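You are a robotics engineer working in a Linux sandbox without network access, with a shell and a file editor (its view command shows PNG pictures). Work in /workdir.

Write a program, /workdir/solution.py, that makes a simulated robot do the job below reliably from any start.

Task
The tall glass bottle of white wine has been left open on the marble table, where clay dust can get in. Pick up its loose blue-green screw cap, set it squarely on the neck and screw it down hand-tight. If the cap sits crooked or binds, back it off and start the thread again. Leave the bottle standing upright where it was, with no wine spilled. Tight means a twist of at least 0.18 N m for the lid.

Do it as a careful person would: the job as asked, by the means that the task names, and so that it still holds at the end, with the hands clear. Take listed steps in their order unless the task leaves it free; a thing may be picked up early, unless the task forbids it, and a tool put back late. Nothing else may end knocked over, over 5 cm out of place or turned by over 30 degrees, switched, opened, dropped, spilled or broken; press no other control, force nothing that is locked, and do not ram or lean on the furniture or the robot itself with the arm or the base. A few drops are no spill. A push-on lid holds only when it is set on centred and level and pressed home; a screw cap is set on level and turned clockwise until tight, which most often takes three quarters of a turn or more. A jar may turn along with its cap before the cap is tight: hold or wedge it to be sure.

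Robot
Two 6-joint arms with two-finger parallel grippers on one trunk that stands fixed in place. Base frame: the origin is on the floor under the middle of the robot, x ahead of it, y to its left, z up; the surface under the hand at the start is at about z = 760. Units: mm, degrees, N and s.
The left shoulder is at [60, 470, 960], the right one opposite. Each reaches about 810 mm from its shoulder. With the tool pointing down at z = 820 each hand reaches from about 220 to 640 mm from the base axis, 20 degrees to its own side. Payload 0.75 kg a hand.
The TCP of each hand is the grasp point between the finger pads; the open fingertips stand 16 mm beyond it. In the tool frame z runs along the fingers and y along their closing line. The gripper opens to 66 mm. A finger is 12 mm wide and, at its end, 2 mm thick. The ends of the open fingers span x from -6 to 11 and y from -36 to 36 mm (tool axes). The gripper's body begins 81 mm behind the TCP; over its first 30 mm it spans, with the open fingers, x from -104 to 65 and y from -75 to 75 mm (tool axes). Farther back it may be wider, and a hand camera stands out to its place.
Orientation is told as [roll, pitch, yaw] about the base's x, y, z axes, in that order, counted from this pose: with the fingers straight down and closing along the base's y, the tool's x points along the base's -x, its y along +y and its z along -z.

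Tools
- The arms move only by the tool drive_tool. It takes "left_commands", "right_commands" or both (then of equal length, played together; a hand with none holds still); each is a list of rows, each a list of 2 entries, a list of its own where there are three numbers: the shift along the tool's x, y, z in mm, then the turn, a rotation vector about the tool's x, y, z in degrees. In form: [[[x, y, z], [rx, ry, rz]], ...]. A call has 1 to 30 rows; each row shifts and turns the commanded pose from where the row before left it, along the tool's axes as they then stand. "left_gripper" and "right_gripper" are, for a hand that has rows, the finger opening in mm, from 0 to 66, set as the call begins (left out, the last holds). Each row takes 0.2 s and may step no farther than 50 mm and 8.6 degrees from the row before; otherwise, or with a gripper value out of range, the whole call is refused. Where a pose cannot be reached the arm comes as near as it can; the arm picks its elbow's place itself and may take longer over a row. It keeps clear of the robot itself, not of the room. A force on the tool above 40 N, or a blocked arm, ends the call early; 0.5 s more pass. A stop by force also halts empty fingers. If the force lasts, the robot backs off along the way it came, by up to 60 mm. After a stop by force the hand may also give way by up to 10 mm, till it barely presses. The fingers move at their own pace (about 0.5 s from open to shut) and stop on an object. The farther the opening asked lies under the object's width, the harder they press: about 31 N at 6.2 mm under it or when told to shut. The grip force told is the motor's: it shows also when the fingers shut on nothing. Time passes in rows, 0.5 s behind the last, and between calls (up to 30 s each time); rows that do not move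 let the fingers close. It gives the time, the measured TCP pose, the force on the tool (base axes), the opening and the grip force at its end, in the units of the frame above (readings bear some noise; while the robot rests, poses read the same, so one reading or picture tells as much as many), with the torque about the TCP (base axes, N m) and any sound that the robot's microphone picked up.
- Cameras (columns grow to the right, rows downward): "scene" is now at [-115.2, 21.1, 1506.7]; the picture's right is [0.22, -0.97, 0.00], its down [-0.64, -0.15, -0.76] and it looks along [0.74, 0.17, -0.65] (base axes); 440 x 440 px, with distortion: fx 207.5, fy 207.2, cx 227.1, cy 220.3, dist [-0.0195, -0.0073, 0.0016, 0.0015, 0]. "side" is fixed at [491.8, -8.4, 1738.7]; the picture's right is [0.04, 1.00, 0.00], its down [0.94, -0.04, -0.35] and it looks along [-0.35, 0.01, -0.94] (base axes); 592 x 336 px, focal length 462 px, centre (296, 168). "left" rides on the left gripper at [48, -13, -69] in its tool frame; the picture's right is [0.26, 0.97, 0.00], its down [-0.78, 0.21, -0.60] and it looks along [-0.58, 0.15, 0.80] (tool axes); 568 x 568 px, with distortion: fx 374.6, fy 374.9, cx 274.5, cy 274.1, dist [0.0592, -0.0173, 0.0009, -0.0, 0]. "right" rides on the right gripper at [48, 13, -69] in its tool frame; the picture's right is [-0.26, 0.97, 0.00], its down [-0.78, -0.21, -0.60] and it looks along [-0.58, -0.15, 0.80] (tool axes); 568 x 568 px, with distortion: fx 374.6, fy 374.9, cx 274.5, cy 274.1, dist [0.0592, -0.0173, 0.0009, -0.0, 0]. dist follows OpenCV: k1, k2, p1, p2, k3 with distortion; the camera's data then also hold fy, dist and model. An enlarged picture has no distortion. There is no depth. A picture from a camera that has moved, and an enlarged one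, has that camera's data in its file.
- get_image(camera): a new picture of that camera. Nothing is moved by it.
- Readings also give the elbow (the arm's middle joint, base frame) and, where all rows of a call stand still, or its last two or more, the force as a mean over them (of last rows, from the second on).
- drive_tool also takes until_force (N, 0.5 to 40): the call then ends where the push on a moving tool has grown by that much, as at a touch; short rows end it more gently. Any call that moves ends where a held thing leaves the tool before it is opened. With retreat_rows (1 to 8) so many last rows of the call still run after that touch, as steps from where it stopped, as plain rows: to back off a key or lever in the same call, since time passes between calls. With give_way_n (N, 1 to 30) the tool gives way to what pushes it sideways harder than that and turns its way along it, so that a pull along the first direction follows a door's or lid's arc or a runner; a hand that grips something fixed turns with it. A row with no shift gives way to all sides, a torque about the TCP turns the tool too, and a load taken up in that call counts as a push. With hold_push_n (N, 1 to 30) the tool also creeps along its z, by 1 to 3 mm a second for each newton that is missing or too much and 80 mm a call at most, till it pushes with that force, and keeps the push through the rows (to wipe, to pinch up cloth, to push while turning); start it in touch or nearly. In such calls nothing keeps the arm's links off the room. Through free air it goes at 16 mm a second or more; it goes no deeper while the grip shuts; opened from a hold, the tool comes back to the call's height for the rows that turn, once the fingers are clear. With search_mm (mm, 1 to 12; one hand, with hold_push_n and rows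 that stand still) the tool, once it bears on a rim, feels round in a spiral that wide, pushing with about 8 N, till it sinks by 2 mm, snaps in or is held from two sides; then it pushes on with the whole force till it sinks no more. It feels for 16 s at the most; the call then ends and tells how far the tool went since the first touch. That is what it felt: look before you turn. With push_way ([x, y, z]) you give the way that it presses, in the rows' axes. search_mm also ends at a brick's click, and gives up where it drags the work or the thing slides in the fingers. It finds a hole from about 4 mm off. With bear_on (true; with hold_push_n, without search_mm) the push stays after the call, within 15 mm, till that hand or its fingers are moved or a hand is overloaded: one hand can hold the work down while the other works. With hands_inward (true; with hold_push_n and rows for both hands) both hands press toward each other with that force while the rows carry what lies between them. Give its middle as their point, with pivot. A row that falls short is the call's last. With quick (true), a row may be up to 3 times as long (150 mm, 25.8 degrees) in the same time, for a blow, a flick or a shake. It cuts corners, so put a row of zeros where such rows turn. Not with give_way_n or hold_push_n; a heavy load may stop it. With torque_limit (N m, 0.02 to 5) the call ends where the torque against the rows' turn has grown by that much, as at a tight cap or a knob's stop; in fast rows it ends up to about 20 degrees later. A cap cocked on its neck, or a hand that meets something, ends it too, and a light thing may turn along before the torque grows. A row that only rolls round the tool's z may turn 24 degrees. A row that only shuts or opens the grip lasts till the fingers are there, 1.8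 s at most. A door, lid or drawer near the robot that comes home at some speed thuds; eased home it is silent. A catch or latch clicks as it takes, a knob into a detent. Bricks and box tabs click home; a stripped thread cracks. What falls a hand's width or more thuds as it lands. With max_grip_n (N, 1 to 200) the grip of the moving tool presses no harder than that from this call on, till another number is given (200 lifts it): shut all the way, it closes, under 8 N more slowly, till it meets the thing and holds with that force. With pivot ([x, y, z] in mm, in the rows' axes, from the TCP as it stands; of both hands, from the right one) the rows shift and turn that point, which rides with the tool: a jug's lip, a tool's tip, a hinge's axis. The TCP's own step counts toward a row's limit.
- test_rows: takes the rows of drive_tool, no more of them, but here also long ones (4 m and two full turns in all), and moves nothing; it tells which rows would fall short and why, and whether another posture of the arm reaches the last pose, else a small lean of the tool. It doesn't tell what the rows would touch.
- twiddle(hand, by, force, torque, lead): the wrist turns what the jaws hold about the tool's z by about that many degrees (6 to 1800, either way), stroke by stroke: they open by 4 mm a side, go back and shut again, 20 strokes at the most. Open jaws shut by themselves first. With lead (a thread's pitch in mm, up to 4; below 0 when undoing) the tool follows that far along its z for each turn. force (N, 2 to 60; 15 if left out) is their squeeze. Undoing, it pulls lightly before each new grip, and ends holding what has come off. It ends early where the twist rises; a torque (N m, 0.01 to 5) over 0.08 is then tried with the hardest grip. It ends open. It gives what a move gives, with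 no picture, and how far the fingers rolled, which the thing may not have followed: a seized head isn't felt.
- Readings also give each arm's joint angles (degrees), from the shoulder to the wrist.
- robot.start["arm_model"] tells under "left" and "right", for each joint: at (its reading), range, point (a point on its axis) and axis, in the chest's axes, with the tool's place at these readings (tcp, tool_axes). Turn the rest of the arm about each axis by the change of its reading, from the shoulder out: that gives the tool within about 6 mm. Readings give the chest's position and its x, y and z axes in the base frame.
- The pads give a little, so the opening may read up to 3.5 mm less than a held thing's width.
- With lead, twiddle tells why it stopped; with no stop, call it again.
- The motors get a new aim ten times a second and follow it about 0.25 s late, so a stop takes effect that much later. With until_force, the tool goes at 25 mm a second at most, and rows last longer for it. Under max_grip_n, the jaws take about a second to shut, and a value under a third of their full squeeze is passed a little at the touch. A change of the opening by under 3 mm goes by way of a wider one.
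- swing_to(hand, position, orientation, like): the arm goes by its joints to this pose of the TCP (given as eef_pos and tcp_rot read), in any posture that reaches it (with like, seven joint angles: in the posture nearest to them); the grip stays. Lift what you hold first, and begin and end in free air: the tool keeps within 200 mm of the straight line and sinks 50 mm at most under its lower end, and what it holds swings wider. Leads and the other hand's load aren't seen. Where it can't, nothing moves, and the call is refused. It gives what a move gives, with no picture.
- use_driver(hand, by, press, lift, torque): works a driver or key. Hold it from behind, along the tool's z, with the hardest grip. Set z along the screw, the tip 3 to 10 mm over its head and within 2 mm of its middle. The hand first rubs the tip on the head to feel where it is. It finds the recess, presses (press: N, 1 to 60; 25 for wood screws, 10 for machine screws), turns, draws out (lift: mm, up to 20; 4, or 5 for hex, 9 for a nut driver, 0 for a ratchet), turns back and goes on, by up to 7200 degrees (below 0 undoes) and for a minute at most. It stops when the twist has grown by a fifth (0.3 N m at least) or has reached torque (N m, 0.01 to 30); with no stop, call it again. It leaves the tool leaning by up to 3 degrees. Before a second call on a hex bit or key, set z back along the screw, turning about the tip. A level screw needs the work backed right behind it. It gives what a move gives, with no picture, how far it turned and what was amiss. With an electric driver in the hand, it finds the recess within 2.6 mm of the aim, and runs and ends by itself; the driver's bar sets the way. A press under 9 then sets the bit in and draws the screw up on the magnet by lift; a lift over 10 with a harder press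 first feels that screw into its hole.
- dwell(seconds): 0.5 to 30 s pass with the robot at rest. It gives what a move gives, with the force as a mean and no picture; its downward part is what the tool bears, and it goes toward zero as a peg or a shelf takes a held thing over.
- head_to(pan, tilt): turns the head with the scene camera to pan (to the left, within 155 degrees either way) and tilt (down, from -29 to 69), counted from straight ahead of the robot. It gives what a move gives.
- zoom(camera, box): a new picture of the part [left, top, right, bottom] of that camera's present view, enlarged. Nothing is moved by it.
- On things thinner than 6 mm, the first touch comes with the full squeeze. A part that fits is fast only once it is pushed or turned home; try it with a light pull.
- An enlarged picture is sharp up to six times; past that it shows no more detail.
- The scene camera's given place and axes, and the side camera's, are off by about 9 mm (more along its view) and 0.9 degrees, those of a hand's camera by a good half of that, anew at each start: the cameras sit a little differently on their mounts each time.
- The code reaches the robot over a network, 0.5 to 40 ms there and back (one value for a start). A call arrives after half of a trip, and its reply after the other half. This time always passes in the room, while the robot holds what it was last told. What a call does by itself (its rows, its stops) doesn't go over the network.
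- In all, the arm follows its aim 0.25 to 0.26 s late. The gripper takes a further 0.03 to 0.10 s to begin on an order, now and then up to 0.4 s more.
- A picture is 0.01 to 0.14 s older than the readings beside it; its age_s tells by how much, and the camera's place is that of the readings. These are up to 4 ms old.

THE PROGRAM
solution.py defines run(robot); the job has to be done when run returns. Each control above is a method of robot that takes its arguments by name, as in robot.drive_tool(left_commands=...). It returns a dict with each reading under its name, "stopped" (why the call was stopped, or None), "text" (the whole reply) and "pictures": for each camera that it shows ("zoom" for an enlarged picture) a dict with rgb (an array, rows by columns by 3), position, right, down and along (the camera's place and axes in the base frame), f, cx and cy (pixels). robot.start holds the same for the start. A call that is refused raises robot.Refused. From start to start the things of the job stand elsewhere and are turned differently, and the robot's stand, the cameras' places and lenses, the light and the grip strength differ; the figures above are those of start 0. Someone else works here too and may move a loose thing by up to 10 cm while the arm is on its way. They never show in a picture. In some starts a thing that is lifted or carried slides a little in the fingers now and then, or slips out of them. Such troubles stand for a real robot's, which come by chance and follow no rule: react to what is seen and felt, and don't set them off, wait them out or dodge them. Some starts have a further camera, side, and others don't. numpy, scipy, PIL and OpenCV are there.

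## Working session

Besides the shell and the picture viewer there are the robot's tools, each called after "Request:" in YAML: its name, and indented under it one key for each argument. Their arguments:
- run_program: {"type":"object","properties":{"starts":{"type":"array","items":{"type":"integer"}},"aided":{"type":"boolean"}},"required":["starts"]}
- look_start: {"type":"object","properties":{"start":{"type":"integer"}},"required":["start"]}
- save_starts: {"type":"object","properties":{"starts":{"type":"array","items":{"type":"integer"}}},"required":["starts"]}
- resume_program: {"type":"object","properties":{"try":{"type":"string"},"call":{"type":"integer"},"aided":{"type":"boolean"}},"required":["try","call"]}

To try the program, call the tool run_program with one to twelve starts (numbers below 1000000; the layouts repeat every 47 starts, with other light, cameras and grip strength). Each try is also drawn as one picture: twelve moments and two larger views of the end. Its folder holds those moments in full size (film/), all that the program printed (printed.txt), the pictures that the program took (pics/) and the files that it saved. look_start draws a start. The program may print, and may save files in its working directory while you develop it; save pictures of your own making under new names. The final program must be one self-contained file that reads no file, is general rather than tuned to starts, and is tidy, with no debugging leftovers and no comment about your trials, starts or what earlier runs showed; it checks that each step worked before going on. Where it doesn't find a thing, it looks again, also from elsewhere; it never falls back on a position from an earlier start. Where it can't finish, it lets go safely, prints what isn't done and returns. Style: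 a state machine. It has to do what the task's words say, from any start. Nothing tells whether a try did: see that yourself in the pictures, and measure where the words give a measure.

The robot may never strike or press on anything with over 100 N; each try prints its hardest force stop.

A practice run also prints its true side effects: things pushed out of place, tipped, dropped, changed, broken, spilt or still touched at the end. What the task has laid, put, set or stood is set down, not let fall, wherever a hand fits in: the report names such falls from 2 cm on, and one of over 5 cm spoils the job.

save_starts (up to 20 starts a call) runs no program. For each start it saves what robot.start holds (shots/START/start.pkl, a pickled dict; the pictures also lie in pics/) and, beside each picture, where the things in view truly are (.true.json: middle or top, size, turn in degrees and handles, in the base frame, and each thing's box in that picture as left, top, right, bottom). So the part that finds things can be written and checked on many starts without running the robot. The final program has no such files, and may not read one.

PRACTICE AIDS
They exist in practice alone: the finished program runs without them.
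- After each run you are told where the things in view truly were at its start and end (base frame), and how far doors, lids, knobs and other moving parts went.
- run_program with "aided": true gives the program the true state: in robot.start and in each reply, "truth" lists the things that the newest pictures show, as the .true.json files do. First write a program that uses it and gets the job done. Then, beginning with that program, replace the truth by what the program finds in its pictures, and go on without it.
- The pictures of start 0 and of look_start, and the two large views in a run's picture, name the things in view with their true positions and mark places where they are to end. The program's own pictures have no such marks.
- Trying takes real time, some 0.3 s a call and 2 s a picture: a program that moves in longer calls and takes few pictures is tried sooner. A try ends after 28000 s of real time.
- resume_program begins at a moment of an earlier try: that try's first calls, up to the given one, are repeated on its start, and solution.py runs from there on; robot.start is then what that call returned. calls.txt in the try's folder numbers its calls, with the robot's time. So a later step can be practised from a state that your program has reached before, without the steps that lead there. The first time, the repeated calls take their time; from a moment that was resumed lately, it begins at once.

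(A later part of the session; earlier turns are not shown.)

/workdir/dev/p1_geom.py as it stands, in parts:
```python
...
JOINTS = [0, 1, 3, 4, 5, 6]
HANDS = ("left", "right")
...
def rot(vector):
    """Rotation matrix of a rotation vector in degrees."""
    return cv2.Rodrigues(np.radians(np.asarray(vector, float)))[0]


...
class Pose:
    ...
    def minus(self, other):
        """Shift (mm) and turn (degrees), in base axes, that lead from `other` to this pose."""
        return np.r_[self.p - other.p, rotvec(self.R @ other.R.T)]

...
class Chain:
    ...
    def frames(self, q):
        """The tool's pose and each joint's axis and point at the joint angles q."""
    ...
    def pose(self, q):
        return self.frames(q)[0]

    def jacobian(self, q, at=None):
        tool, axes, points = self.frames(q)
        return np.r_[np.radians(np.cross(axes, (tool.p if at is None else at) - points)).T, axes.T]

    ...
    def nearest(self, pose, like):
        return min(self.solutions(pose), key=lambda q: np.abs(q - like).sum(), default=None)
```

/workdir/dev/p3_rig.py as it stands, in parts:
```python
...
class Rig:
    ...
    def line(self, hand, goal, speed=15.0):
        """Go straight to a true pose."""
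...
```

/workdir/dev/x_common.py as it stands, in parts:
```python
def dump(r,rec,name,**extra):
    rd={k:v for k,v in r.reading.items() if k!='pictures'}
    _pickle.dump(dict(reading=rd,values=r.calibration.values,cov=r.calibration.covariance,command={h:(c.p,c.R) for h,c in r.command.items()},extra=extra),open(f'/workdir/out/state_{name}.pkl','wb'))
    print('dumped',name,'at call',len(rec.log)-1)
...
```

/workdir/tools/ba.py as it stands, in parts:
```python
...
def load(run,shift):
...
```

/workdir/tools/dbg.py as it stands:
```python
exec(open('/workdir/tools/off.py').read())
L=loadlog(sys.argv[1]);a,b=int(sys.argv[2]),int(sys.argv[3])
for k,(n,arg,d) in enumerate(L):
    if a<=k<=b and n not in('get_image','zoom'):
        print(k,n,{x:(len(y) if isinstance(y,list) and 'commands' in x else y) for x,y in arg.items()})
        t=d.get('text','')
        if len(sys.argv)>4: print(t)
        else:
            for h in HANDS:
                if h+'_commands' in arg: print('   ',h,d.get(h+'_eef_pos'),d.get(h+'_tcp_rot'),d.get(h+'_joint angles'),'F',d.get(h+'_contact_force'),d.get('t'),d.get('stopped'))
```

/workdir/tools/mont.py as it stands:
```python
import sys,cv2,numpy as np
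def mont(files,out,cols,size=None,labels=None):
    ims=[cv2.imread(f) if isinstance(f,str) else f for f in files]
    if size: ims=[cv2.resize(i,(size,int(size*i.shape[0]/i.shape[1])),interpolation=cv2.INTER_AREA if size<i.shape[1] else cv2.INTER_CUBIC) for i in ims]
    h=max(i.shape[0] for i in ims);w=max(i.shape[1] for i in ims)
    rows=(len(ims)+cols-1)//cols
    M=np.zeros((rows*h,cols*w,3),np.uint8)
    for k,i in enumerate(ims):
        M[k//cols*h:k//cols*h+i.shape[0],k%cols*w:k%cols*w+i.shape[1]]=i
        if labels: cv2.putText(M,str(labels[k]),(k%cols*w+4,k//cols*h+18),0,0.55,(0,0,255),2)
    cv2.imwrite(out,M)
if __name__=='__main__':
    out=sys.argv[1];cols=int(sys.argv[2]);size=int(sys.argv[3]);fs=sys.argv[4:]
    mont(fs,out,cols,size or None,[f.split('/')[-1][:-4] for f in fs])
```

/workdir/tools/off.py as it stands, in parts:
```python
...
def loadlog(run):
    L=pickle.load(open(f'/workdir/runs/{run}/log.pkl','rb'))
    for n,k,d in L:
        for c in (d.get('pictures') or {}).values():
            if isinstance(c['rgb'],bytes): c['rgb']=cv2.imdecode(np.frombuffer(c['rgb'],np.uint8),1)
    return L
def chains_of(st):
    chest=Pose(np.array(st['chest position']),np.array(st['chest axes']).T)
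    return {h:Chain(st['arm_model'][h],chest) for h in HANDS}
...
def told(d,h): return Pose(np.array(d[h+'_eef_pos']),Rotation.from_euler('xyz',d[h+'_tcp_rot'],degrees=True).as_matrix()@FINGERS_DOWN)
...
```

```bash
cd /workdir && cat tools/stic.py tools/cmd.py; python3 tools/dbg.py 021_start101 30 58 | grep -v drive_tool
```

```text
exec(open('/workdir/tools/off.py').read())
run,h=sys.argv[1:3];lo,hi=int(sys.argv[3]),int(sys.argv[4])
L=loadlog(run);ch=chains_of(L[0][2])[h];c=told(L[0][2],h);q0=np.array(L[0][2][h+'_joint angles'])[JOINTS];c0=q0;t0=0
f=lambda v:' '.join('%5.2f'%x for x in v)
for k,(n,a,d) in enumerate(L):
    if n!='drive_tool':continue
    for s,w in a.get(h+'_commands',[]): c=c*Pose(np.array(s),rot(w))
    q=np.array(d[h+'_joint angles'])[JOINTS];qc=ch.nearest(c,q)
    Jm=ch.jacobian(q)
    tf=Jm.T@np.r_[np.array(d[h+'_contact_force'])/1000*57.3,d[h+'_torque']]
    if lo<=k<hi: print(k,'%.1f'%(d['t']-t0),'dc',f(qc-c0),'| dq',f(q-q0),'| lag',f(qc-q),'| tau',f(tf[:3]))
    q0=q;c0=qc;t0=d['t']
exec(open('/workdir/tools/off.py').read())
L=loadlog(sys.argv[1]);ch=chains_of(L[0][2])
cmd={h:told(L[0][2],h) for h in HANDS}
for k,(n,arg,d) in enumerate(L):
    if n=='drive_tool' and 'refused' not in d:
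        for h in HANDS:
            if h+'_commands' in arg:
                for s,t in arg[h+'_commands']: cmd[h]=cmd[h]*Pose(np.array(s),rot(t))
                print(k,h,len(arg[h+'_commands']),'cmd',cmd[h].p.round(1),'told-cmd',told(d,h).minus(cmd[h]).round(1),d[h+'_contact_force'],d['t'],d['stopped'] or '')
                if d['stopped']: cmd[h]=told(d,h)
    left [354.5, -0.1, 795.9] [2.2, -44.1, -38.3] [65.2, 37.4, 0.0, 100.7, 95.4, -20.5, -75.5] F [-6.5, 12.7, 5.7] 27.5 None
    left [368.7, -11.1, 781.2] [1.5, -44.1, -38.2] [63.8, 41.3, 0.0, 96.3, 95.2, -19.0, -76.4] F [-7.6, 12.2, 7.5] 28.8 None
    left [369.7, -12.5, 776.0] [1.5, -43.9, -38.1] [63.8, 42.2, 0.0, 95.6, 95.5, -18.9, -76.6] F [-7.8, 12.1, 7.5] 29.5 None
    left [370.7, -13.8, 775.7] [1.4, -44.0, -38.1] [63.7, 42.4, 0.0, 95.3, 95.1, -18.9, -76.2] F [-8.9, 14.3, 10.9] 30.3 None
    left [371.8, -15.2, 776.3] [0.4, -44.8, -36.9] [63.7, 42.7, 0.0, 95.2, 92.2, -18.9, -72.5] F [-8.4, 11.5, 12.9] 31.0 None
    left [371.7, -15.5, 775.8] [1.5, -44.8, -38.6] [63.7, 42.7, 0.0, 95.2, 92.0, -18.8, -73.6] F [-4.1, 7.6, 11.2] 31.8 None
    left [371.7, -15.4, 775.8] [1.3, -44.8, -38.2] [63.7, 42.7, 0.0, 95.1, 92.3, -18.9, -73.6] F [-0.8, -1.5, 6.4] 32.6 None
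    left [371.6, -15.1, 775.9] [1.5, -44.7, -38.5] [63.7, 42.7, 0.0, 95.2, 92.4, -18.8, -73.9] F [1.8, -6.6, 4.3] 33.3 None
    left [371.7, -14.8, 775.8] [1.5, -44.7, -38.5] [63.7, 42.6, 0.0, 95.3, 92.3, -18.8, -73.9] F [3.5, -6.1, 7.3] 34.0 None
    left [371.7, -14.7, 775.7] [1.5, -44.6, -38.4] [63.7, 42.6, 0.0, 95.3, 92.7, -18.8, -74.1] F [-0.2, 1.3, 2.2] 34.9 None
    left [371.8, -14.6, 775.8] [1.0, -44.5, -37.7] [63.7, 42.6, 0.0, 95.3, 93.0, -18.8, -74.0] F [0.4, -3.7, 11.8] 35.6 None
    left [379.6, -6.7, 775.8] [1.4, -44.6, -36.2] [62.9, 42.4, 0.0, 95.6, 93.3, -19.7, -73.6] F [-0.3, 3.2, 1.9] 36.6 stopped in row 1 (left hand): the force on the tool passed its limit at 40 N (the readings are from after the stop); the commanded pose is now the measured one
    left [378.1, -6.2, 792.9] [1.9, -43.6, -36.9] [62.9, 39.9, 0.0, 95.7, 102.8, -19.9, -83.9] F [7.0, -13.5, -10.9] 38.0 None
    left [325.9, 18.5, 837.5] [1.6, -43.2, -38.1] [67.4, 27.8, 0.0, 107.8, 104.6, -21.8, -83.3] F [6.4, -13.0, -9.0] 39.8 None
    left [384.0, 240.1, 1124.5] [-2.5, -46.2, -76.3] [16.4, -9.1, 0.0, 99.7, 43.1, 70.7, -68.9] F [0.2, -1.0, -9.2] 45.9 None
    right [371.7, 90.7, 973.5] [12.0, -84.9, 48.9] [60.9, 32.4, 0.0, 97.1, 0.0, -34.5, 1.0] F [-8.0, -14.6, 4.0] 50.0 None
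    right [403.4, 156.2, 970.5] [10.6, -85.4, 50.5] [61.3, 44.5, 0.0, 74.6, 0.5, -24.5, 0.3] F [-10.0, -19.7, 2.9] 51.8 None
    right [403.4, 159.6, 975.8] [16.4, -85.6, 44.9] [61.4, 44.6, 0.0, 73.4, 0.1, -23.8, 1.1] F [-8.2, -15.9, -0.5] 52.7 None
    right [401.3, 160.9, 976.4] [7.0, -85.8, 54.6] [61.6, 44.7, 0.0, 73.3, 0.1, -23.7, 0.4] F [-6.2, -9.2, 0.1] 54.1 None
    left [395.0, 169.6, 1106.2] [-0.6, -46.4, -77.5] [27.5, -2.8, 0.0, 96.3, 40.4, 60.1, -62.7] F [-12.2, 7.6, -6.3] 55.8 None
    left [397.7, 166.6, 1102.1] [-0.2, -45.7, -78.0] [27.9, -1.8, 0.0, 95.7, 39.6, 59.9, -62.5] F [-11.9, 8.1, -6.5] 56.6 None
```

```bash
cd /workdir && python3 tools/stic.py 021_start96 right 1 125
```

```text
2 4.0 dc 55.07 14.99 -12.67 -1.81 -12.60 10.66 | dq 55.10 14.90 -12.10 -2.40 -12.10 10.70 | lag -0.03  0.09 -0.57  0.59 -0.50 -0.04 | tau -0.43  1.99  5.66
5 1.8 dc -31.32 -12.48 19.65 16.32 -17.84 -46.29 | dq -30.70 -11.50 19.00 16.00 -18.30 -45.80 | lag -0.66 -0.89  0.08  0.90 -0.04 -0.53 | tau -0.23 -0.51 -4.86
8 1.4 dc 14.67 -3.58 11.15  0.31 -30.06 14.54 | dq 13.90 -3.30 10.90  0.80 -29.60 13.60 | lag  0.11 -1.17  0.33  0.42 -0.49  0.41 | tau -1.08 -0.49 -4.75
11 2.5 dc 39.85  2.47 -6.81 -46.29 32.01 86.42 | dq 39.90  1.10 -5.60 -45.90 31.10 86.70 | lag  0.06  0.19 -0.87  0.03  0.42  0.13 | tau -1.32  1.41  5.14
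14 1.8 dc -42.55  8.39 -20.82 28.88 23.45 -34.40 | dq -41.50  8.00 -20.90 28.20 23.40 -33.60 | lag -0.99  0.59 -0.79  0.71  0.47 -0.67 | tau -0.22  1.00  4.76
17 2.5 dc  7.07 -3.51 10.20  1.24 -24.37 -57.20 | dq  6.30 -1.70  9.00  1.20 -23.40 -57.10 | lag -0.22 -1.22  0.40  0.75 -0.49 -0.77 | tau -0.48 -0.76 -5.21
20 2.5 dc -21.31 -7.11 13.63  7.34 -24.18 37.09 | dq -21.20 -7.30 13.60  7.70 -24.30 36.20 | lag -0.33 -1.03  0.43  0.39 -0.37  0.12 | tau  0.13 -0.42 -4.50
28 6.4 dc 34.98 41.23 16.09 -8.31 -62.20 -9.53 | dq 34.20 40.10 15.90 -7.20 -61.80 -10.60 | lag  0.45  0.09  0.62 -0.72 -0.77  1.19 | tau -0.21 -3.11 -3.44
31 1.3 dc  0.00  9.68 -8.23 -0.00 -1.45  0.01 | dq  0.10  9.60 -6.90 -0.30 -1.70  0.20 | lag  0.35  0.18 -0.71 -0.43 -0.52  1.00 | tau  0.30 -1.16  3.13
32 0.7 dc  0.30  0.12 -0.72  0.01  0.01  0.38 | dq  0.30  0.30 -0.90  2.00  0.00 -1.60 | lag  0.35 -0.00 -0.53 -2.42 -0.51  2.98 | tau -0.64 -0.46  3.47
33 0.7 dc  0.16 -0.08  0.08 -0.77 -0.25  0.97 | dq  0.20  0.00  0.00 -3.00 -0.10  3.20 | lag  0.30 -0.08 -0.45 -0.19 -0.67  0.75 | tau  0.16 -0.99  2.66
35 1.2 dc -0.18  4.05 -4.48 -0.29  0.20  0.21 | dq  0.00  3.90 -4.40  1.60  0.10 -1.90 | lag  0.13  0.08 -0.54 -2.08 -0.57  2.86 | tau -0.59 -0.96  2.94
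36 0.8 dc -0.07  1.12 -0.79 -0.47 -0.33  0.63 | dq  0.00  1.10 -0.70  0.10 -0.40  0.50 | lag  0.06  0.09 -0.62 -2.65 -0.50  2.99 | tau  0.21 -0.89  3.46
37 0.7 dc -0.06  0.44 -0.23 -0.48 -0.21  0.35 | dq  0.00  0.50 -0.20 -0.90 -0.30  0.70 | lag -0.00  0.03 -0.65 -2.23 -0.41  2.64 | tau  0.39 -0.95  3.43
39 1.3 dc  0.00  0.00  0.00  0.00  0.00  0.00 | dq -0.10  0.10 -0.30 -1.10  0.00  0.70 | lag  0.10 -0.07 -0.35 -1.13 -0.41  1.94 | tau  0.28 -0.61  3.74
41 1.4 dc  0.00 -4.07  0.37 -3.10  3.68  3.12 | dq  0.00 -2.00  0.00 -2.30  3.60  2.30 | lag  0.10 -2.13  0.02 -1.93 -0.33  2.76 | tau  0.59  4.77  1.32
42 1.7 dc -0.15 -13.61 13.71  5.13  1.00 -5.71 | dq -0.20 -13.70 13.10  6.50  0.90 -6.80 | lag  0.15 -2.04  0.62 -3.31 -0.24  3.85 | tau  0.07  2.22 -2.63
44 3.0 dc 11.17 -3.90 -53.67 -24.40 64.12 35.44 | dq 11.40 -3.60 -52.30 -28.20 63.70 39.10 | lag -0.08 -2.35 -0.74  0.49  0.18  0.19 | tau -0.59  4.71  3.75
46 3.3 dc  0.00  0.00  0.00  0.00  0.00  0.00 | dq  0.10 -0.10 -0.20 -0.20  0.10  0.20 | lag -0.18 -2.25 -0.54  0.69  0.08 -0.01 | tau  0.13  3.11  1.57
48 1.8 dc  0.00  0.00  0.00  0.00  0.00  0.00 | dq  0.00 -0.10 -0.10  0.00  0.00  0.00 | lag -0.18 -2.15 -0.44  0.69  0.08 -0.01 | tau  0.17  2.56  0.76
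49 0.7 dc  0.00  0.00  0.00  0.00  0.00  0.00 | dq  0.00  0.00  0.00  0.00  0.00  0.00 | lag -0.18 -2.15 -0.44  0.69  0.08 -0.01 | tau -0.01  2.73  0.55
51 1.5 dc  0.00  0.00  0.00  0.00  0.00  0.00 | dq  0.00  0.00 -0.10  0.00  0.00  0.00 | lag -0.18 -2.15 -0.34  0.69  0.08 -0.01 | tau -0.05  2.18  0.37
52 1.6 dc -4.36 15.62 -19.24  3.80  1.70 -6.17 | dq -4.10 13.70 -19.00  3.70  2.10 -6.00 | lag -0.44 -0.22 -0.58  0.79 -0.32 -0.18 | tau -1.66  3.55  7.05
53 0.7 dc -0.35 -0.34  0.62  0.32 -0.97  0.15 | dq -0.30  0.20  0.10  0.30 -1.10 -0.10 | lag -0.49 -0.77 -0.06  0.80 -0.19  0.07 | tau  1.64 -2.94 -4.43
54 0.7 dc -0.07 -0.63  0.91  0.08 -0.42  0.34 | dq -0.10  0.00  0.30  0.00 -0.10  0.30 | lag -0.46 -1.40  0.55  0.88 -0.51  0.10 | tau  0.99 -2.71 -4.23
55 0.7 dc -0.00 -0.46  0.30  0.16 -0.08  0.07 | dq -0.20  0.00  0.30  0.60 -0.20  0.00 | lag -0.27 -1.85  0.55  0.44 -0.39  0.17 | tau  1.99 -2.67 -5.71
56 0.7 dc  0.12 -0.37 -0.11 -0.20  0.16  0.01 | dq  0.00 -0.10  0.20 -0.20  0.10  0.00 | lag -0.15 -2.13  0.25  0.43 -0.34  0.18 | tau  1.66 -1.58 -5.90
59 1.8 dc -6.98 -1.25  3.34 25.84 -5.02 -37.58 | dq -6.70 -1.10  3.90 25.20 -5.20 -37.00 | lag -0.43 -2.27 -0.31  1.07 -0.15 -0.40 | tau  0.45  4.74  4.43
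62 1.8 dc -6.75  7.48 -12.67 22.33 14.22 -32.07 | dq -6.70  5.50 -12.50 22.10 13.90 -31.90 | lag -0.48 -0.29 -0.48  1.30  0.17 -0.57 | tau  2.87  3.54  7.04
63 0.7 dc -0.29 -0.44  0.76  0.87 -0.59 -0.66 | dq -0.40  0.20 -0.80  0.90  0.50 -0.70 | lag -0.37 -0.93  1.08  1.28 -0.92 -0.53 | tau  2.05  0.51  2.27
66 0.7 dc  0.29 -0.95  5.36  0.09 -3.57 -1.79 | dq  0.00 -0.10  4.80  0.50 -3.30 -1.80 | lag -0.08 -1.78  1.64  0.87 -1.20 -0.52 | tau -2.12 -6.07 -6.87
67 1.0 dc  0.00 -1.19  0.65  0.33 -0.39  0.01 | dq  0.00 -0.50  1.00  0.30 -0.90 -0.20 | lag -0.07 -2.47  1.29  0.90 -0.69 -0.31 | tau -2.42 -2.90 -6.45
68 0.9 dc -0.00 -0.82 -0.11  0.17  0.29  0.13 | dq  0.00 -0.40  0.30  0.00  0.00  0.10 | lag -0.07 -2.89  0.87  1.07 -0.41 -0.29 | tau -2.00  0.88 -2.79
71 0.7 dc -0.45 -0.60  1.64  0.80 -1.12 -1.28 | dq -0.20 -0.60  1.40  0.90 -0.80 -1.40 | lag -0.32 -2.89  1.11  0.96 -0.72 -0.17 | tau -2.13 -1.92 -7.01
72 0.8 dc -0.32 -0.16  0.77  0.28 -0.72 -0.53 | dq -0.30 -0.20  0.80  0.10 -0.60 -0.20 | lag -0.34 -2.86  1.08  1.15 -0.84 -0.50 | tau -2.59 -1.93 -6.89
73 0.7 dc -0.07 -0.12  0.69  0.31 -0.66 -0.47 | dq -0.10 -0.10  0.20  0.10 -0.20 -0.30 | lag -0.31 -2.87  1.58  1.36 -1.30 -0.67 | tau -2.65 -2.12 -6.88
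74 0.9 dc  0.00 -0.15  0.73  0.25 -0.64 -0.36 | dq -0.10 -0.20  1.40  0.80 -1.20 -0.70 | lag -0.21 -2.83  0.90  0.81 -0.74 -0.33 | tau -2.81 -1.50 -6.55
75 0.7 dc  0.08 -0.14  0.58 -0.03 -0.39 -0.25 | dq  0.00 -0.20  0.60 -0.10 -0.60  0.00 | lag -0.12 -2.76  0.88  0.88 -0.53 -0.58 | tau -3.35 -1.21 -6.50
76 0.7 dc -0.02 -0.05  0.82  0.23 -0.55 -0.66 | dq  0.00 -0.10  0.30  0.00 -0.10 -0.60 | lag -0.14 -2.72  1.40  1.11 -0.98 -0.64 | tau -2.70 -1.97 -6.62
77 0.7 dc -0.01 -0.09  0.90  0.24 -0.65 -0.43 | dq  0.00  0.00  1.10  0.20 -0.60 -0.60 | lag -0.15 -2.80  1.20  1.14 -1.03 -0.47 | tau -2.86 -1.96 -6.93
78 0.7 dc -0.01 -0.15  1.05  0.32 -0.82 -0.53 | dq  0.00 -0.20  1.20  0.40 -0.80  0.00 | lag -0.16 -2.75  1.04  1.06 -1.05 -1.00 | tau -2.36 -1.74 -6.79
79 0.8 dc -0.00 -0.16  1.06  0.30 -0.86 -0.79 | dq  0.00 -0.40  0.90  0.50 -0.90 -0.40 | lag -0.16 -2.51  1.21  0.86 -1.01 -1.40 | tau -2.83 -2.43 -6.77
80 0.7 dc  0.02  0.03  0.64  0.06 -0.45 -0.60 | dq -0.10 -0.60  1.10  0.50 -1.00 -0.70 | lag -0.04 -1.88  0.74  0.42 -0.46 -1.30 | tau -1.84 -3.06 -7.12
81 0.7 dc  0.04  0.23  0.18 -0.15  0.01 -0.32 | dq  0.00  0.00  0.10  0.00  0.00 -0.10 | lag -0.01 -1.65  0.82  0.27 -0.45 -1.51 | tau -1.15 -1.43 -3.29
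84 0.9 dc  0.02  1.32 -0.66 -0.25  0.34  1.24 | dq  0.10  0.00 -0.10 -0.40  0.00  0.60 | lag -0.08 -0.33  0.27  0.43 -0.11 -0.87 | tau  1.68  0.94  3.96
85 2.2 dc  0.00  0.00  0.00  0.00  0.00  0.00 | dq  0.00  0.00  0.00  0.00  0.00  0.00 | lag -0.08 -0.33  0.27  0.43 -0.11 -0.87 | tau -0.85 -1.65 -2.37
86 0.9 dc  0.29  1.22 -1.10 -0.29  0.25 -0.12 | dq  0.10  1.30 -0.90 -0.60  0.50 -0.50 | lag  0.10 -0.42  0.07  0.73 -0.36 -0.49 | tau  2.28  2.28  6.50
87 0.7 dc  0.26  0.16 -0.23  0.06 -0.16  0.21 | dq  0.30  0.20 -0.20 -0.30  0.00  0.00 | lag  0.06 -0.46  0.04  1.09 -0.52 -0.28 | tau  1.44  1.35  4.45
88 1.0 dc  1.51 -2.11  4.39 -5.39 -5.54  8.57 | dq  1.30 -0.20  3.80 -4.50 -5.50  8.00 | lag  0.28 -2.37  0.63  0.20 -0.56  0.29 | tau -2.60 -0.93 -6.05
89 0.9 dc  1.83 -1.85  3.07 -6.46 -4.63 10.11 | dq  1.90 -1.70  2.90 -6.60 -4.70 10.20 | lag  0.21 -2.53  0.81  0.33 -0.49  0.20 | tau -2.34 -1.26 -6.54
90 1.0 dc  1.97 -1.17  1.92 -8.00 -3.19 11.82 | dq  2.00 -1.20  2.10 -8.10 -3.00 11.80 | lag  0.18 -2.49  0.62  0.43 -0.69  0.22 | tau -1.43 -0.65 -5.68
91 0.9 dc  2.05 -0.50  0.82 -9.14 -1.46 13.04 | dq  2.00 -0.30  0.60 -8.80 -1.20 12.80 | lag  0.23 -2.70  0.84  0.09 -0.94  0.47 | tau -0.47 -1.21 -6.38
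92 0.9 dc  2.07  0.15 -0.25 -9.41  0.45 13.33 | dq  2.10 -0.10  0.30 -9.40 -0.20 13.40 | lag  0.19 -2.44  0.29  0.08 -0.29  0.40 | tau  0.15 -0.29 -5.08
93 1.0 dc  2.02  0.81 -1.33 -8.69  2.30 12.56 | dq  2.00  0.00 -0.60 -8.50  2.00 12.30 | lag  0.21 -1.63 -0.44 -0.11  0.01  0.66 | tau -1.28  4.32  5.30
94 0.9 dc  1.91  1.48 -2.45 -7.31  3.90 11.06 | dq  1.90  0.00 -2.20 -7.50  3.80 11.30 | lag  0.23 -0.15 -0.69  0.08  0.11  0.42 | tau -2.03  2.49  6.50
95 3.1 dc -13.50  3.66 -6.14 53.95  8.41 -80.24 | dq -13.00  3.60 -6.30 53.00  8.40 -79.40 | lag -0.27 -0.09 -0.54  1.04  0.12 -0.42 | tau  2.69  2.95  6.82
96 0.7 dc -0.13  0.06 -0.87  0.47  0.42  0.01 | dq -0.10  0.30 -1.20  0.40  0.80  0.00 | lag -0.31 -0.33 -0.21  1.10 -0.26 -0.41 | tau  2.71  2.35  6.11
97 1.4 dc  0.00  0.00  0.00  0.00  0.00  0.00 | dq -0.20  0.30 -0.50  0.10  0.30  0.00 | lag -0.11 -0.63  0.29  1.00 -0.56 -0.41 | tau  2.18 -1.94  2.82
99 0.9 dc  1.78 -2.64  6.76 -4.88 -7.57  7.44 | dq  1.50 -3.00  5.70 -3.60 -7.70  7.10 | lag  0.18 -0.27  1.35 -0.27 -0.43 -0.07 | tau -1.71 -7.59 -8.40
100 0.9 dc  1.83 -1.81  3.01 -6.52 -4.68 10.28 | dq  1.80 -1.80  2.90 -6.70 -4.40 10.20 | lag  0.21 -0.28  1.46 -0.10 -0.70  0.01 | tau -2.32 -7.77 -9.07
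101 1.0 dc  1.97 -1.15  1.88 -8.16 -3.24 12.08 | dq  2.10 -1.00  1.70 -8.40 -3.00 12.20 | lag  0.08 -0.43  1.64  0.14 -0.94 -0.11 | tau -0.12 -7.87 -9.03
102 0.9 dc  2.05 -0.50  0.81 -9.38 -1.48 13.38 | dq  2.10 -0.70  1.30 -9.50 -2.10 13.20 | lag  0.03 -0.22  1.15  0.26 -0.32  0.07 | tau -0.86 -7.86 -8.58
103 1.0 dc  2.07  0.15 -0.25 -9.67  0.46 13.69 | dq  2.00 -0.20  0.40 -9.60 -0.40 13.40 | lag  0.09  0.13  0.50  0.19  0.54  0.36 | tau  0.21 -7.09 -8.50
104 0.9 dc  2.02  0.80 -1.31 -8.90  2.34 12.87 | dq  2.10  0.50 -0.80 -8.90  2.50 12.70 | lag  0.01  0.43 -0.01  0.19  0.37  0.53 | tau -0.29 -2.09  2.03
105 0.9 dc  1.91  1.45 -2.40 -7.42  3.95 11.27 | dq  1.80  1.30 -2.10 -7.50  3.60 11.10 | lag  0.13  0.58 -0.31  0.28  0.72  0.70 | tau -1.28 -1.18  3.11
107 0.8 dc -0.09 -0.47  0.23 -0.10 -0.56 -0.66 | dq  0.10  0.00  0.00 -0.10  0.10  0.10 | lag -0.06  0.11 -0.08  0.28  0.07 -0.06 | tau  0.31 -3.44 -2.85
108 1.5 dc  0.00  0.00  0.00  0.00  0.00  0.00 | dq  0.00  0.00  0.10 -0.20 -0.10  0.30 | lag -0.06  0.11 -0.18  0.48  0.17 -0.36 | tau  0.74 -1.85 -3.58
109 3.3 dc -13.41  4.10 -7.75 54.59 10.27 -80.42 | dq -13.40  4.20 -6.90 54.20 10.00 -80.80 | lag -0.07  0.00 -1.03  0.87  0.44  0.02 | tau  2.50  3.19  7.05
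110 0.7 dc -0.01  0.18 -1.27  0.29  0.67  0.34 | dq  0.00  0.30 -1.60  0.20  1.00  0.20 | lag -0.08 -0.11 -0.70  0.96  0.11  0.16 | tau  2.00  2.49  6.74
111 1.4 dc  0.00  0.00  0.00  0.00  0.00  0.00 | dq  0.00  0.10 -0.30 -0.10  0.20  0.10 | lag -0.08 -0.21 -0.40  1.06 -0.09  0.06 | tau  1.73 -2.18  1.50
112 0.9 dc  1.66 -2.75  7.15 -4.70 -7.82  7.11 | dq  1.30 -2.90  5.60 -3.10 -7.40  6.80 | lag  0.28 -0.07  1.14 -0.54 -0.51  0.38 | tau -1.57 -7.48 -8.55
113 0.9 dc  1.83 -1.81  3.00 -6.53 -4.68 10.29 | dq  1.90 -1.70  2.90 -6.70 -4.60 10.30 | lag  0.21 -0.18  1.25 -0.37 -0.59  0.36 | tau -1.51 -8.46 -9.13
114 0.9 dc  1.97 -1.14  1.88 -8.17 -3.24 12.09 | dq  2.00 -1.40  2.30 -8.40 -3.70 12.10 | lag  0.18  0.08  0.83 -0.14 -0.13  0.36 | tau -0.70 -7.90 -9.24
115 1.0 dc  2.05 -0.49  0.80 -9.39 -1.48 13.40 | dq  2.10 -0.30  0.40 -9.50 -1.10 13.30 | lag  0.13 -0.12  1.23 -0.03 -0.51  0.46 | tau -0.89 -7.88 -8.23
116 0.9 dc  2.07  0.15 -0.25 -9.69  0.46 13.71 | dq  2.00 -0.20  0.60 -9.70 -0.60 13.50 | lag  0.19  0.23  0.38 -0.02  0.54  0.68 | tau -0.09 -5.43 -4.65
117 0.9 dc  2.02  0.80 -1.31 -8.91  2.34 12.89 | dq  2.20  0.30 -0.50 -9.30  2.20 13.10 | lag  0.01  0.73 -0.42  0.37  0.68  0.47 | tau -1.56 -2.22  2.07
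118 0.9 dc  1.91  1.45 -2.40 -7.43  3.95 11.28 | dq  1.90  1.50 -2.60 -7.20  4.10 11.00 | lag  0.03  0.68 -0.22  0.14  0.54  0.75 | tau -1.19 -2.05  2.48
120 0.7 dc -0.03 -0.56  0.28 -0.19 -0.47 -0.51 | dq  0.00  0.00  0.00 -0.30  0.10  0.30 | lag -0.01  0.13  0.06  0.25 -0.03 -0.07 | tau  0.60 -2.92 -2.40
121 1.8 dc  0.00  0.00  0.00  0.00  0.00  0.00 | dq  0.00  0.00  0.10 -0.10 -0.10  0.20 | lag -0.01  0.13 -0.04  0.35  0.07 -0.27 | tau  0.78 -2.07 -3.58
122 3.3 dc -13.46  4.17 -7.79 54.75 10.18 -80.67 | dq -13.40  4.20 -7.00 54.10 10.30 -80.80 | lag -0.07  0.10 -0.83  1.00 -0.05 -0.14 | tau  2.28  2.47  6.56
123 0.7 dc -0.01  0.31 -1.32  0.41  0.43  0.26 | dq  0.00  0.50 -1.50  0.70  0.60 -0.10 | lag -0.09 -0.09 -0.65  0.71 -0.22  0.22 | tau  2.61  2.83  6.73
124 1.3 dc  0.00  0.00  0.00  0.00  0.00  0.00 | dq -0.10  0.30 -0.60  0.00  0.40  0.10 | lag  0.01 -0.39 -0.05  0.71 -0.62  0.12 | tau  2.64 -0.94  4.34
```

```bash
cd /workdir && cat > tools/lagdata.py <<'E'
exec(open('/workdir/tools/off.py').read())
import os
def lagrows(run):
    L=loadlog(run);chs=chains_of(L[0][2]);out={h:[] for h in HANDS}
    for h in HANDS:
        ch=chs[h];c=told(L[0][2],h);t0=c;free=True
        for k,(n,a,d) in enumerate(L):
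            if n!='drive_tool' or 'refused' in d: continue
            rows=a.get(h+'_commands');t=told(d,h)
            if rows:
                cs=[c]
                for s,w in rows: cs.append(cs[-1]*Pose(np.array(s),rot(w)))
                c=cs[-1];q=np.array(d[h+'_joint angles'])[JOINTS];Ji=np.linalg.inv(ch.jacobian(q))
                lag=Ji@c.minus(t)
                mv=[x for x in (Ji@b.minus(a_) for a_,b in zip(cs,cs[1:])) if np.abs(x).max()>1e-6]
                last=sum(mv[-2:]) if mv else np.zeros(6)
                dq=ch.nearest(t,q)-ch.nearest(t0,q) if ch.nearest(t,q) is not None and ch.nearest(t0,q) is not None else np.zeros(6)
                tool,axes,pts=ch.frames(q)
                lev=np.array([[np.cross(p-pts[i],[0,0,-1])@axes[i] for p in (pts[2],pts[4],tool.p)] for i in range(6)])
                if not d['stopped']: out[h].append(dict(k=k,q=q,lag=lag,last=last,dq=dq,lev=lev,n=len(mv),z=t.p[2],w=d[h+'_gripper_width'],F=d[h+'_gripper_force']))
                else: c=t
            t0=t
    return out
if __name__=='__main__':
    import matplotlib;matplotlib.use('Agg');import matplotlib.pyplot as plt
E
python3 -c "import matplotlib; print(matplotlib.__version__)"; python3 - <<'E'
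exec(open('/workdir/tools/lagdata.py').read().split("if __name__")[0])
runs=['020_start100']+['021_start%d'%s for s in (95,96,97,98,101,102)]
D={r:lagrows(r) for r in runs};pickle.dump(D,open('/workdir/out/lag.pkl','wb'))
for r in runs:
  for h in HANDS:
    R=[x for x in D[r][h] if x['F']<10 or x['z']>1085 or x['z']<990]
    s=''
    for j in range(6):
        for sg in (1,-1):
            v=[x['lag'][j] for x in R if x['last'][j]*sg>.5 and x['dq'][j]*sg>.5 and abs(x['q'][4])>12]
            s+=('%5.2f±%.2f '%(np.median(v),np.std(v)) if v else '           ')
        s+='|'
    print(r[-3:],h[0],s)
E
```

```text
100 l  0.18±0.15 -0.04±0.18 | 0.69±0.11 -1.10±0.35 | 0.35±0.22 -0.60±0.08 | 0.17±0.50 -0.14±0.42 | 0.16±0.29 -0.41±0.24 | 0.28±0.50 -0.33±0.19 |
100 r -0.10±0.23 -0.56±0.15 |-0.10±0.29 -1.28±0.61 | 0.25±0.18 -0.66±0.13 | 0.60±0.36  0.29±0.20 | 0.16±0.15 -0.44±0.15 | 0.20±0.24 -0.44±0.58 |
t95 l  0.35±0.31  0.33±0.19 | 0.82±0.20 -0.85±0.26 | 0.25±0.11 -0.76±0.20 |-0.41±0.31  0.00±0.20 | 0.57±0.07 -0.46±0.13 | 0.50±0.60  0.21±0.20 |
t95 r  0.12±0.22 -0.15±0.24 | 0.62±0.19 -1.50±0.47 | 0.30±0.23 -0.64±0.26 | 0.29±0.73 -0.52±0.54 | 0.07±0.19 -0.29±0.21 | 0.54±0.58 -0.30±0.62 |
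t96 l  0.42±0.19  0.34±0.29 | 0.94±0.17 -0.70±0.26 | 0.18±0.23 -0.73±0.12 |-0.40±0.19 -0.38±0.00 | 0.34±0.09 -0.33±0.21 | 0.22±0.36  0.10±0.36 |
t96 r  0.19±0.15 -0.09±0.30 | 0.13±0.29 -1.62±0.68 | 0.39±0.31 -0.73±0.39 | 0.77±0.23  0.22±0.22 | 0.12±0.25 -0.50±0.21 | 0.27±0.21 -0.16±0.35 |
t97 l  0.23±0.40  0.28±0.36 | 0.95±0.12 -0.58±0.25 | 0.10±0.17 -0.80±0.14 |-0.25±0.42 -0.38±0.21 | 0.41±0.12 -0.47±0.23 | 0.51±0.51  0.20±0.13 |
t97 r  0.22±0.17 -0.08±0.20 | 0.50±0.17 -1.48±0.62 | 0.58±0.31 -0.45±0.20 | 0.18±0.47 -0.34±0.13 | 0.23±0.17 -0.34±0.21 | 0.35±0.27 -0.39±0.25 |
t98 l  0.51±0.44  0.34±0.45 | 0.47±0.63 -0.62±0.67 |-0.01±0.28 -0.66±0.36 |-0.71±0.32 -0.35±0.04 | 0.32±0.06 -0.21±0.15 | 1.29±0.59  0.25±0.41 |
t98 r  0.17±0.22 -0.12±0.21 | 0.73±0.24 -1.20±0.58 | 0.49±0.31 -0.66±0.39 | 0.28±0.56 -0.18±0.16 | 0.30±0.31 -0.53±0.27 | 0.22±0.40 -0.14±0.51 |
101 l  0.38±0.32  0.24±0.27 | 0.77±0.39 -0.91±0.32 | 0.60±0.32 -0.85±0.38 |-0.66±0.57 -0.98±0.46 | 0.30±0.31 -0.47±0.24 | 0.77±0.50  0.34±0.50 |
101 r -0.04±0.32 -0.32±0.33 |-0.17±0.28 -1.34±0.68 | 0.57±0.18 -0.37±0.44 | 0.63±0.11  0.15±0.00 |-0.02±0.15 -0.51±0.25 |-0.01±0.18 -0.34±0.06 |
102 l  0.43±0.24 -0.05±0.28 | 0.62±0.18 -1.20±0.43 | 0.44±0.26 -0.76±0.31 |-0.25±0.55 -0.39±0.37 | 0.33±0.21 -0.54±0.26 | 0.48±0.53  0.08±0.51 |
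102 r -0.23±0.35 -0.46±0.33 | 0.08±0.19 -1.27±0.43 | 0.52±0.21 -0.57±0.18 | 0.79±0.08  0.45±0.13 |-0.16±0.23 -0.36±0.33 |-0.23±0.13 -0.50±0.32 |Traceback (most recent call last):
  File "<string>", line 1, in <module>
    import matplotlib; print(matplotlib.__version__)
    ^^^^^^^^^^^^^^^^^
ModuleNotFoundError: No module named 'matplotlib'
```

```bash
cd /workdir && python3 - <<'E'
exec(open('/workdir/tools/off.py').read())
D=pickle.load(open('/workdir/out/lag.pkl','rb'))
img=np.full((900,1500,3),255,np.uint8)
cols=[(0,0,255),(0,150,0),(255,0,0),(0,150,200),(200,0,200),(150,150,0),(0,0,0)]
for col,j in enumerate((1,2,4)):
  for row,h in enumerate(HANDS):
    x0,y0=col*500,row*450
    for v in range(-3,3): cv2.line(img,(x0,int(y0+180-v*80)),(x0+490,int(y0+180-v*80)),(200,200,200) if v else (0,0,0))
    for i,r in enumerate(D):
        for x in D[r][h]:
            if not(x['F']<10 or x['z']>1085 or x['z']<990): continue
            for sg in (1,-1):
                if x['last'][j]*sg>.3 and x['dq'][j]*sg>.3:
                    lev=abs(x['lev'][j][1 if j<4 else 2])
                    cv2.drawMarker(img,(int(x0+lev*(.75 if j<4 else 2)),int(y0+180-x['lag'][j]*80)),cols[i],cv2.MARKER_CROSS if sg>0 else cv2.MARKER_DIAMOND,7)
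cv2.imwrite('/workdir/out/a.png',img)
E
```

```text
(no output)
```

View /workdir/out/a.png

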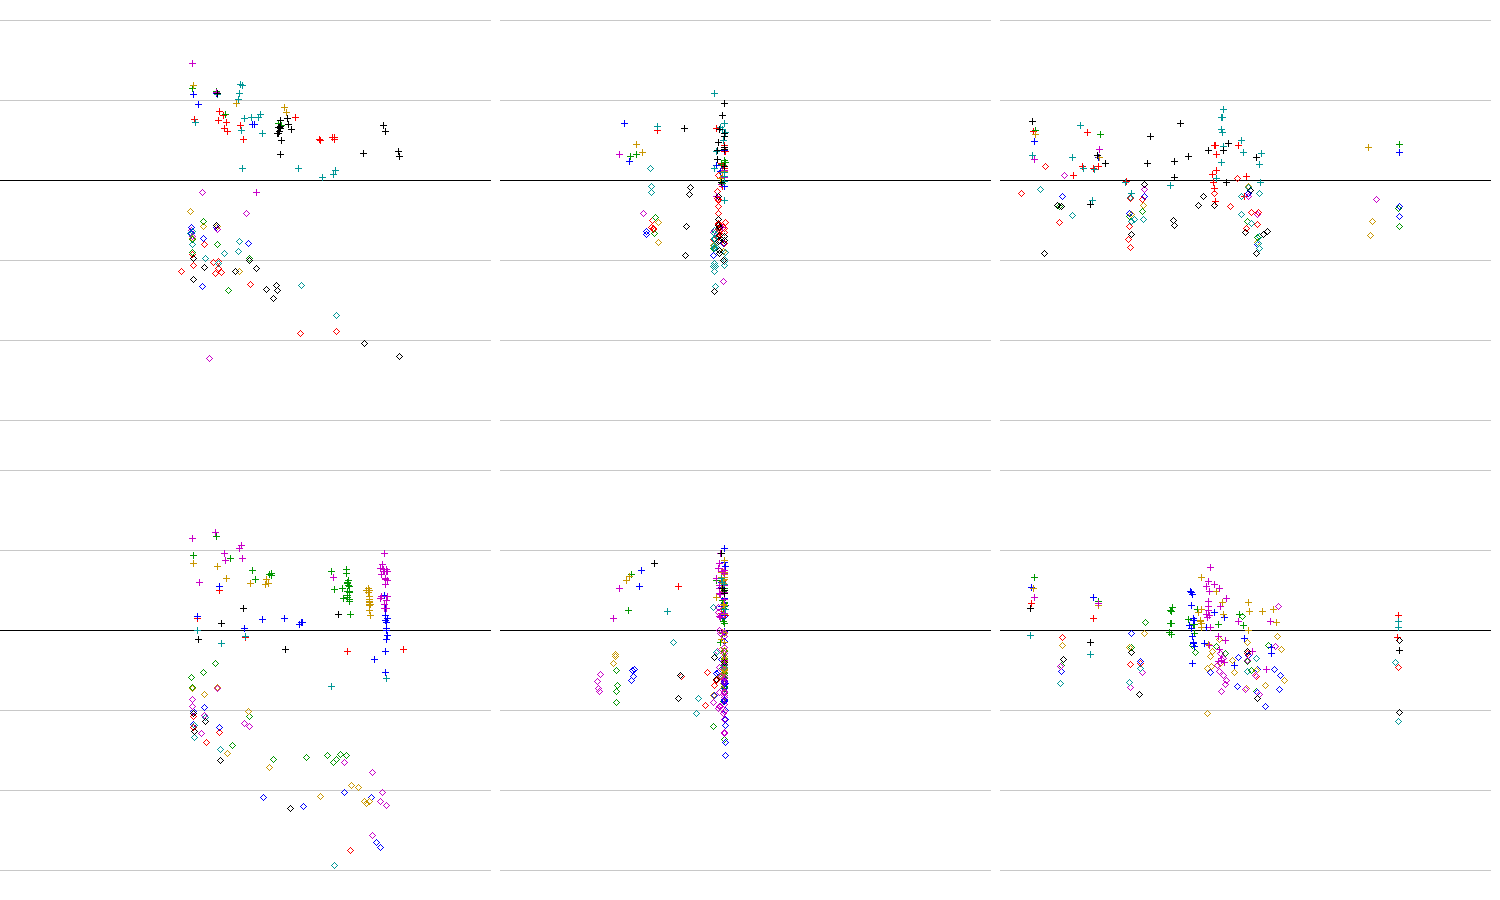

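```bash
cd /workdir && python3 - <<'E'
exec(open('/workdir/tools/off.py').read())
for run in ('021_start96','021_start101'):
    L=loadlog(run);ch=chains_of(L[0][2])
    for h in HANDS:
        e=np.array([told(d,h).minus(ch[h].pose(np.array(d[h+'_joint angles'])[JOINTS])) for n,a,d in L if h+'_eef_pos' in d])
        print(run,h,e.mean(0),e.std(0),np.abs(e).max(0))
print(L[45][2]['text']);print(L[131-1][2]['text'])
E
```

```text
021_start96 left [ 0.21  0.12  0.05 -0.   -0.01 -0.01] [0.21 0.18 0.37 0.04 0.06 0.05] [0.69 0.69 0.82 0.13 0.15 0.1 ]
021_start96 right [ 0.19  0.11  0.05  0.01 -0.   -0.  ] [0.29 0.22 0.38 0.05 0.04 0.05] [0.92 0.67 0.9  0.14 0.12 0.14]
021_start101 left [-0.05  0.34  0.23  0.    0.    0.  ] [0.23 0.24 0.33 0.05 0.05 0.05] [0.65 0.93 1.04 0.13 0.12 0.15]
021_start101 right [-0.02  0.1   0.41 -0.01  0.01 -0.02] [0.29 0.22 0.43 0.05 0.04 0.05] [0.76 0.6  1.41 0.13 0.15 0.13]
taken
t: 116.0
left_eef_pos: [394.1, 159.7, 1034.5]
left_tcp_rot: [-0.1, -47.3, -77.9]
left_contact_force: [-12.6, 1.2, -0.4]
left_torque: [-0.11, -0.26, 0.27]
left_gripper_width: 27.1
left_gripper_force: 27.6
left_joint angles: [28.8, 0.1, 0.0, 107.3, 47.8, 48.6, -74.2]
left_elbow: [112.5, 442.8, 1258.7]
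right_eef_pos: [401.8, 161.8, 976.3]
right_tcp_rot: [9.6, -85.8, 52.0]
right_contact_force: [0.2, 1.2, 0.4]
right_torque: [0.0, -0.07, -0.03]
right_gripper_width: 36.1
right_gripper_force: 27.7
right_joint angles: [61.6, 44.8, 0.0, 73.0, 0.0, -23.7, 0.6]
right_elbow: [180.1, -245.7, 1130.1]
left joints allow a turn about the tool's z of: [100.0, -250.0]
chest position: [0.1, -0.3, 959.8]
chest axes: [[1.0, 0.0, 0.0001], [0.0, 1.0, 0.0], [-0.0001, 0.0, 1.0]]
head pan, tilt: [0.0, 48.1]
stops so far: 1, the hardest at 40 N
```

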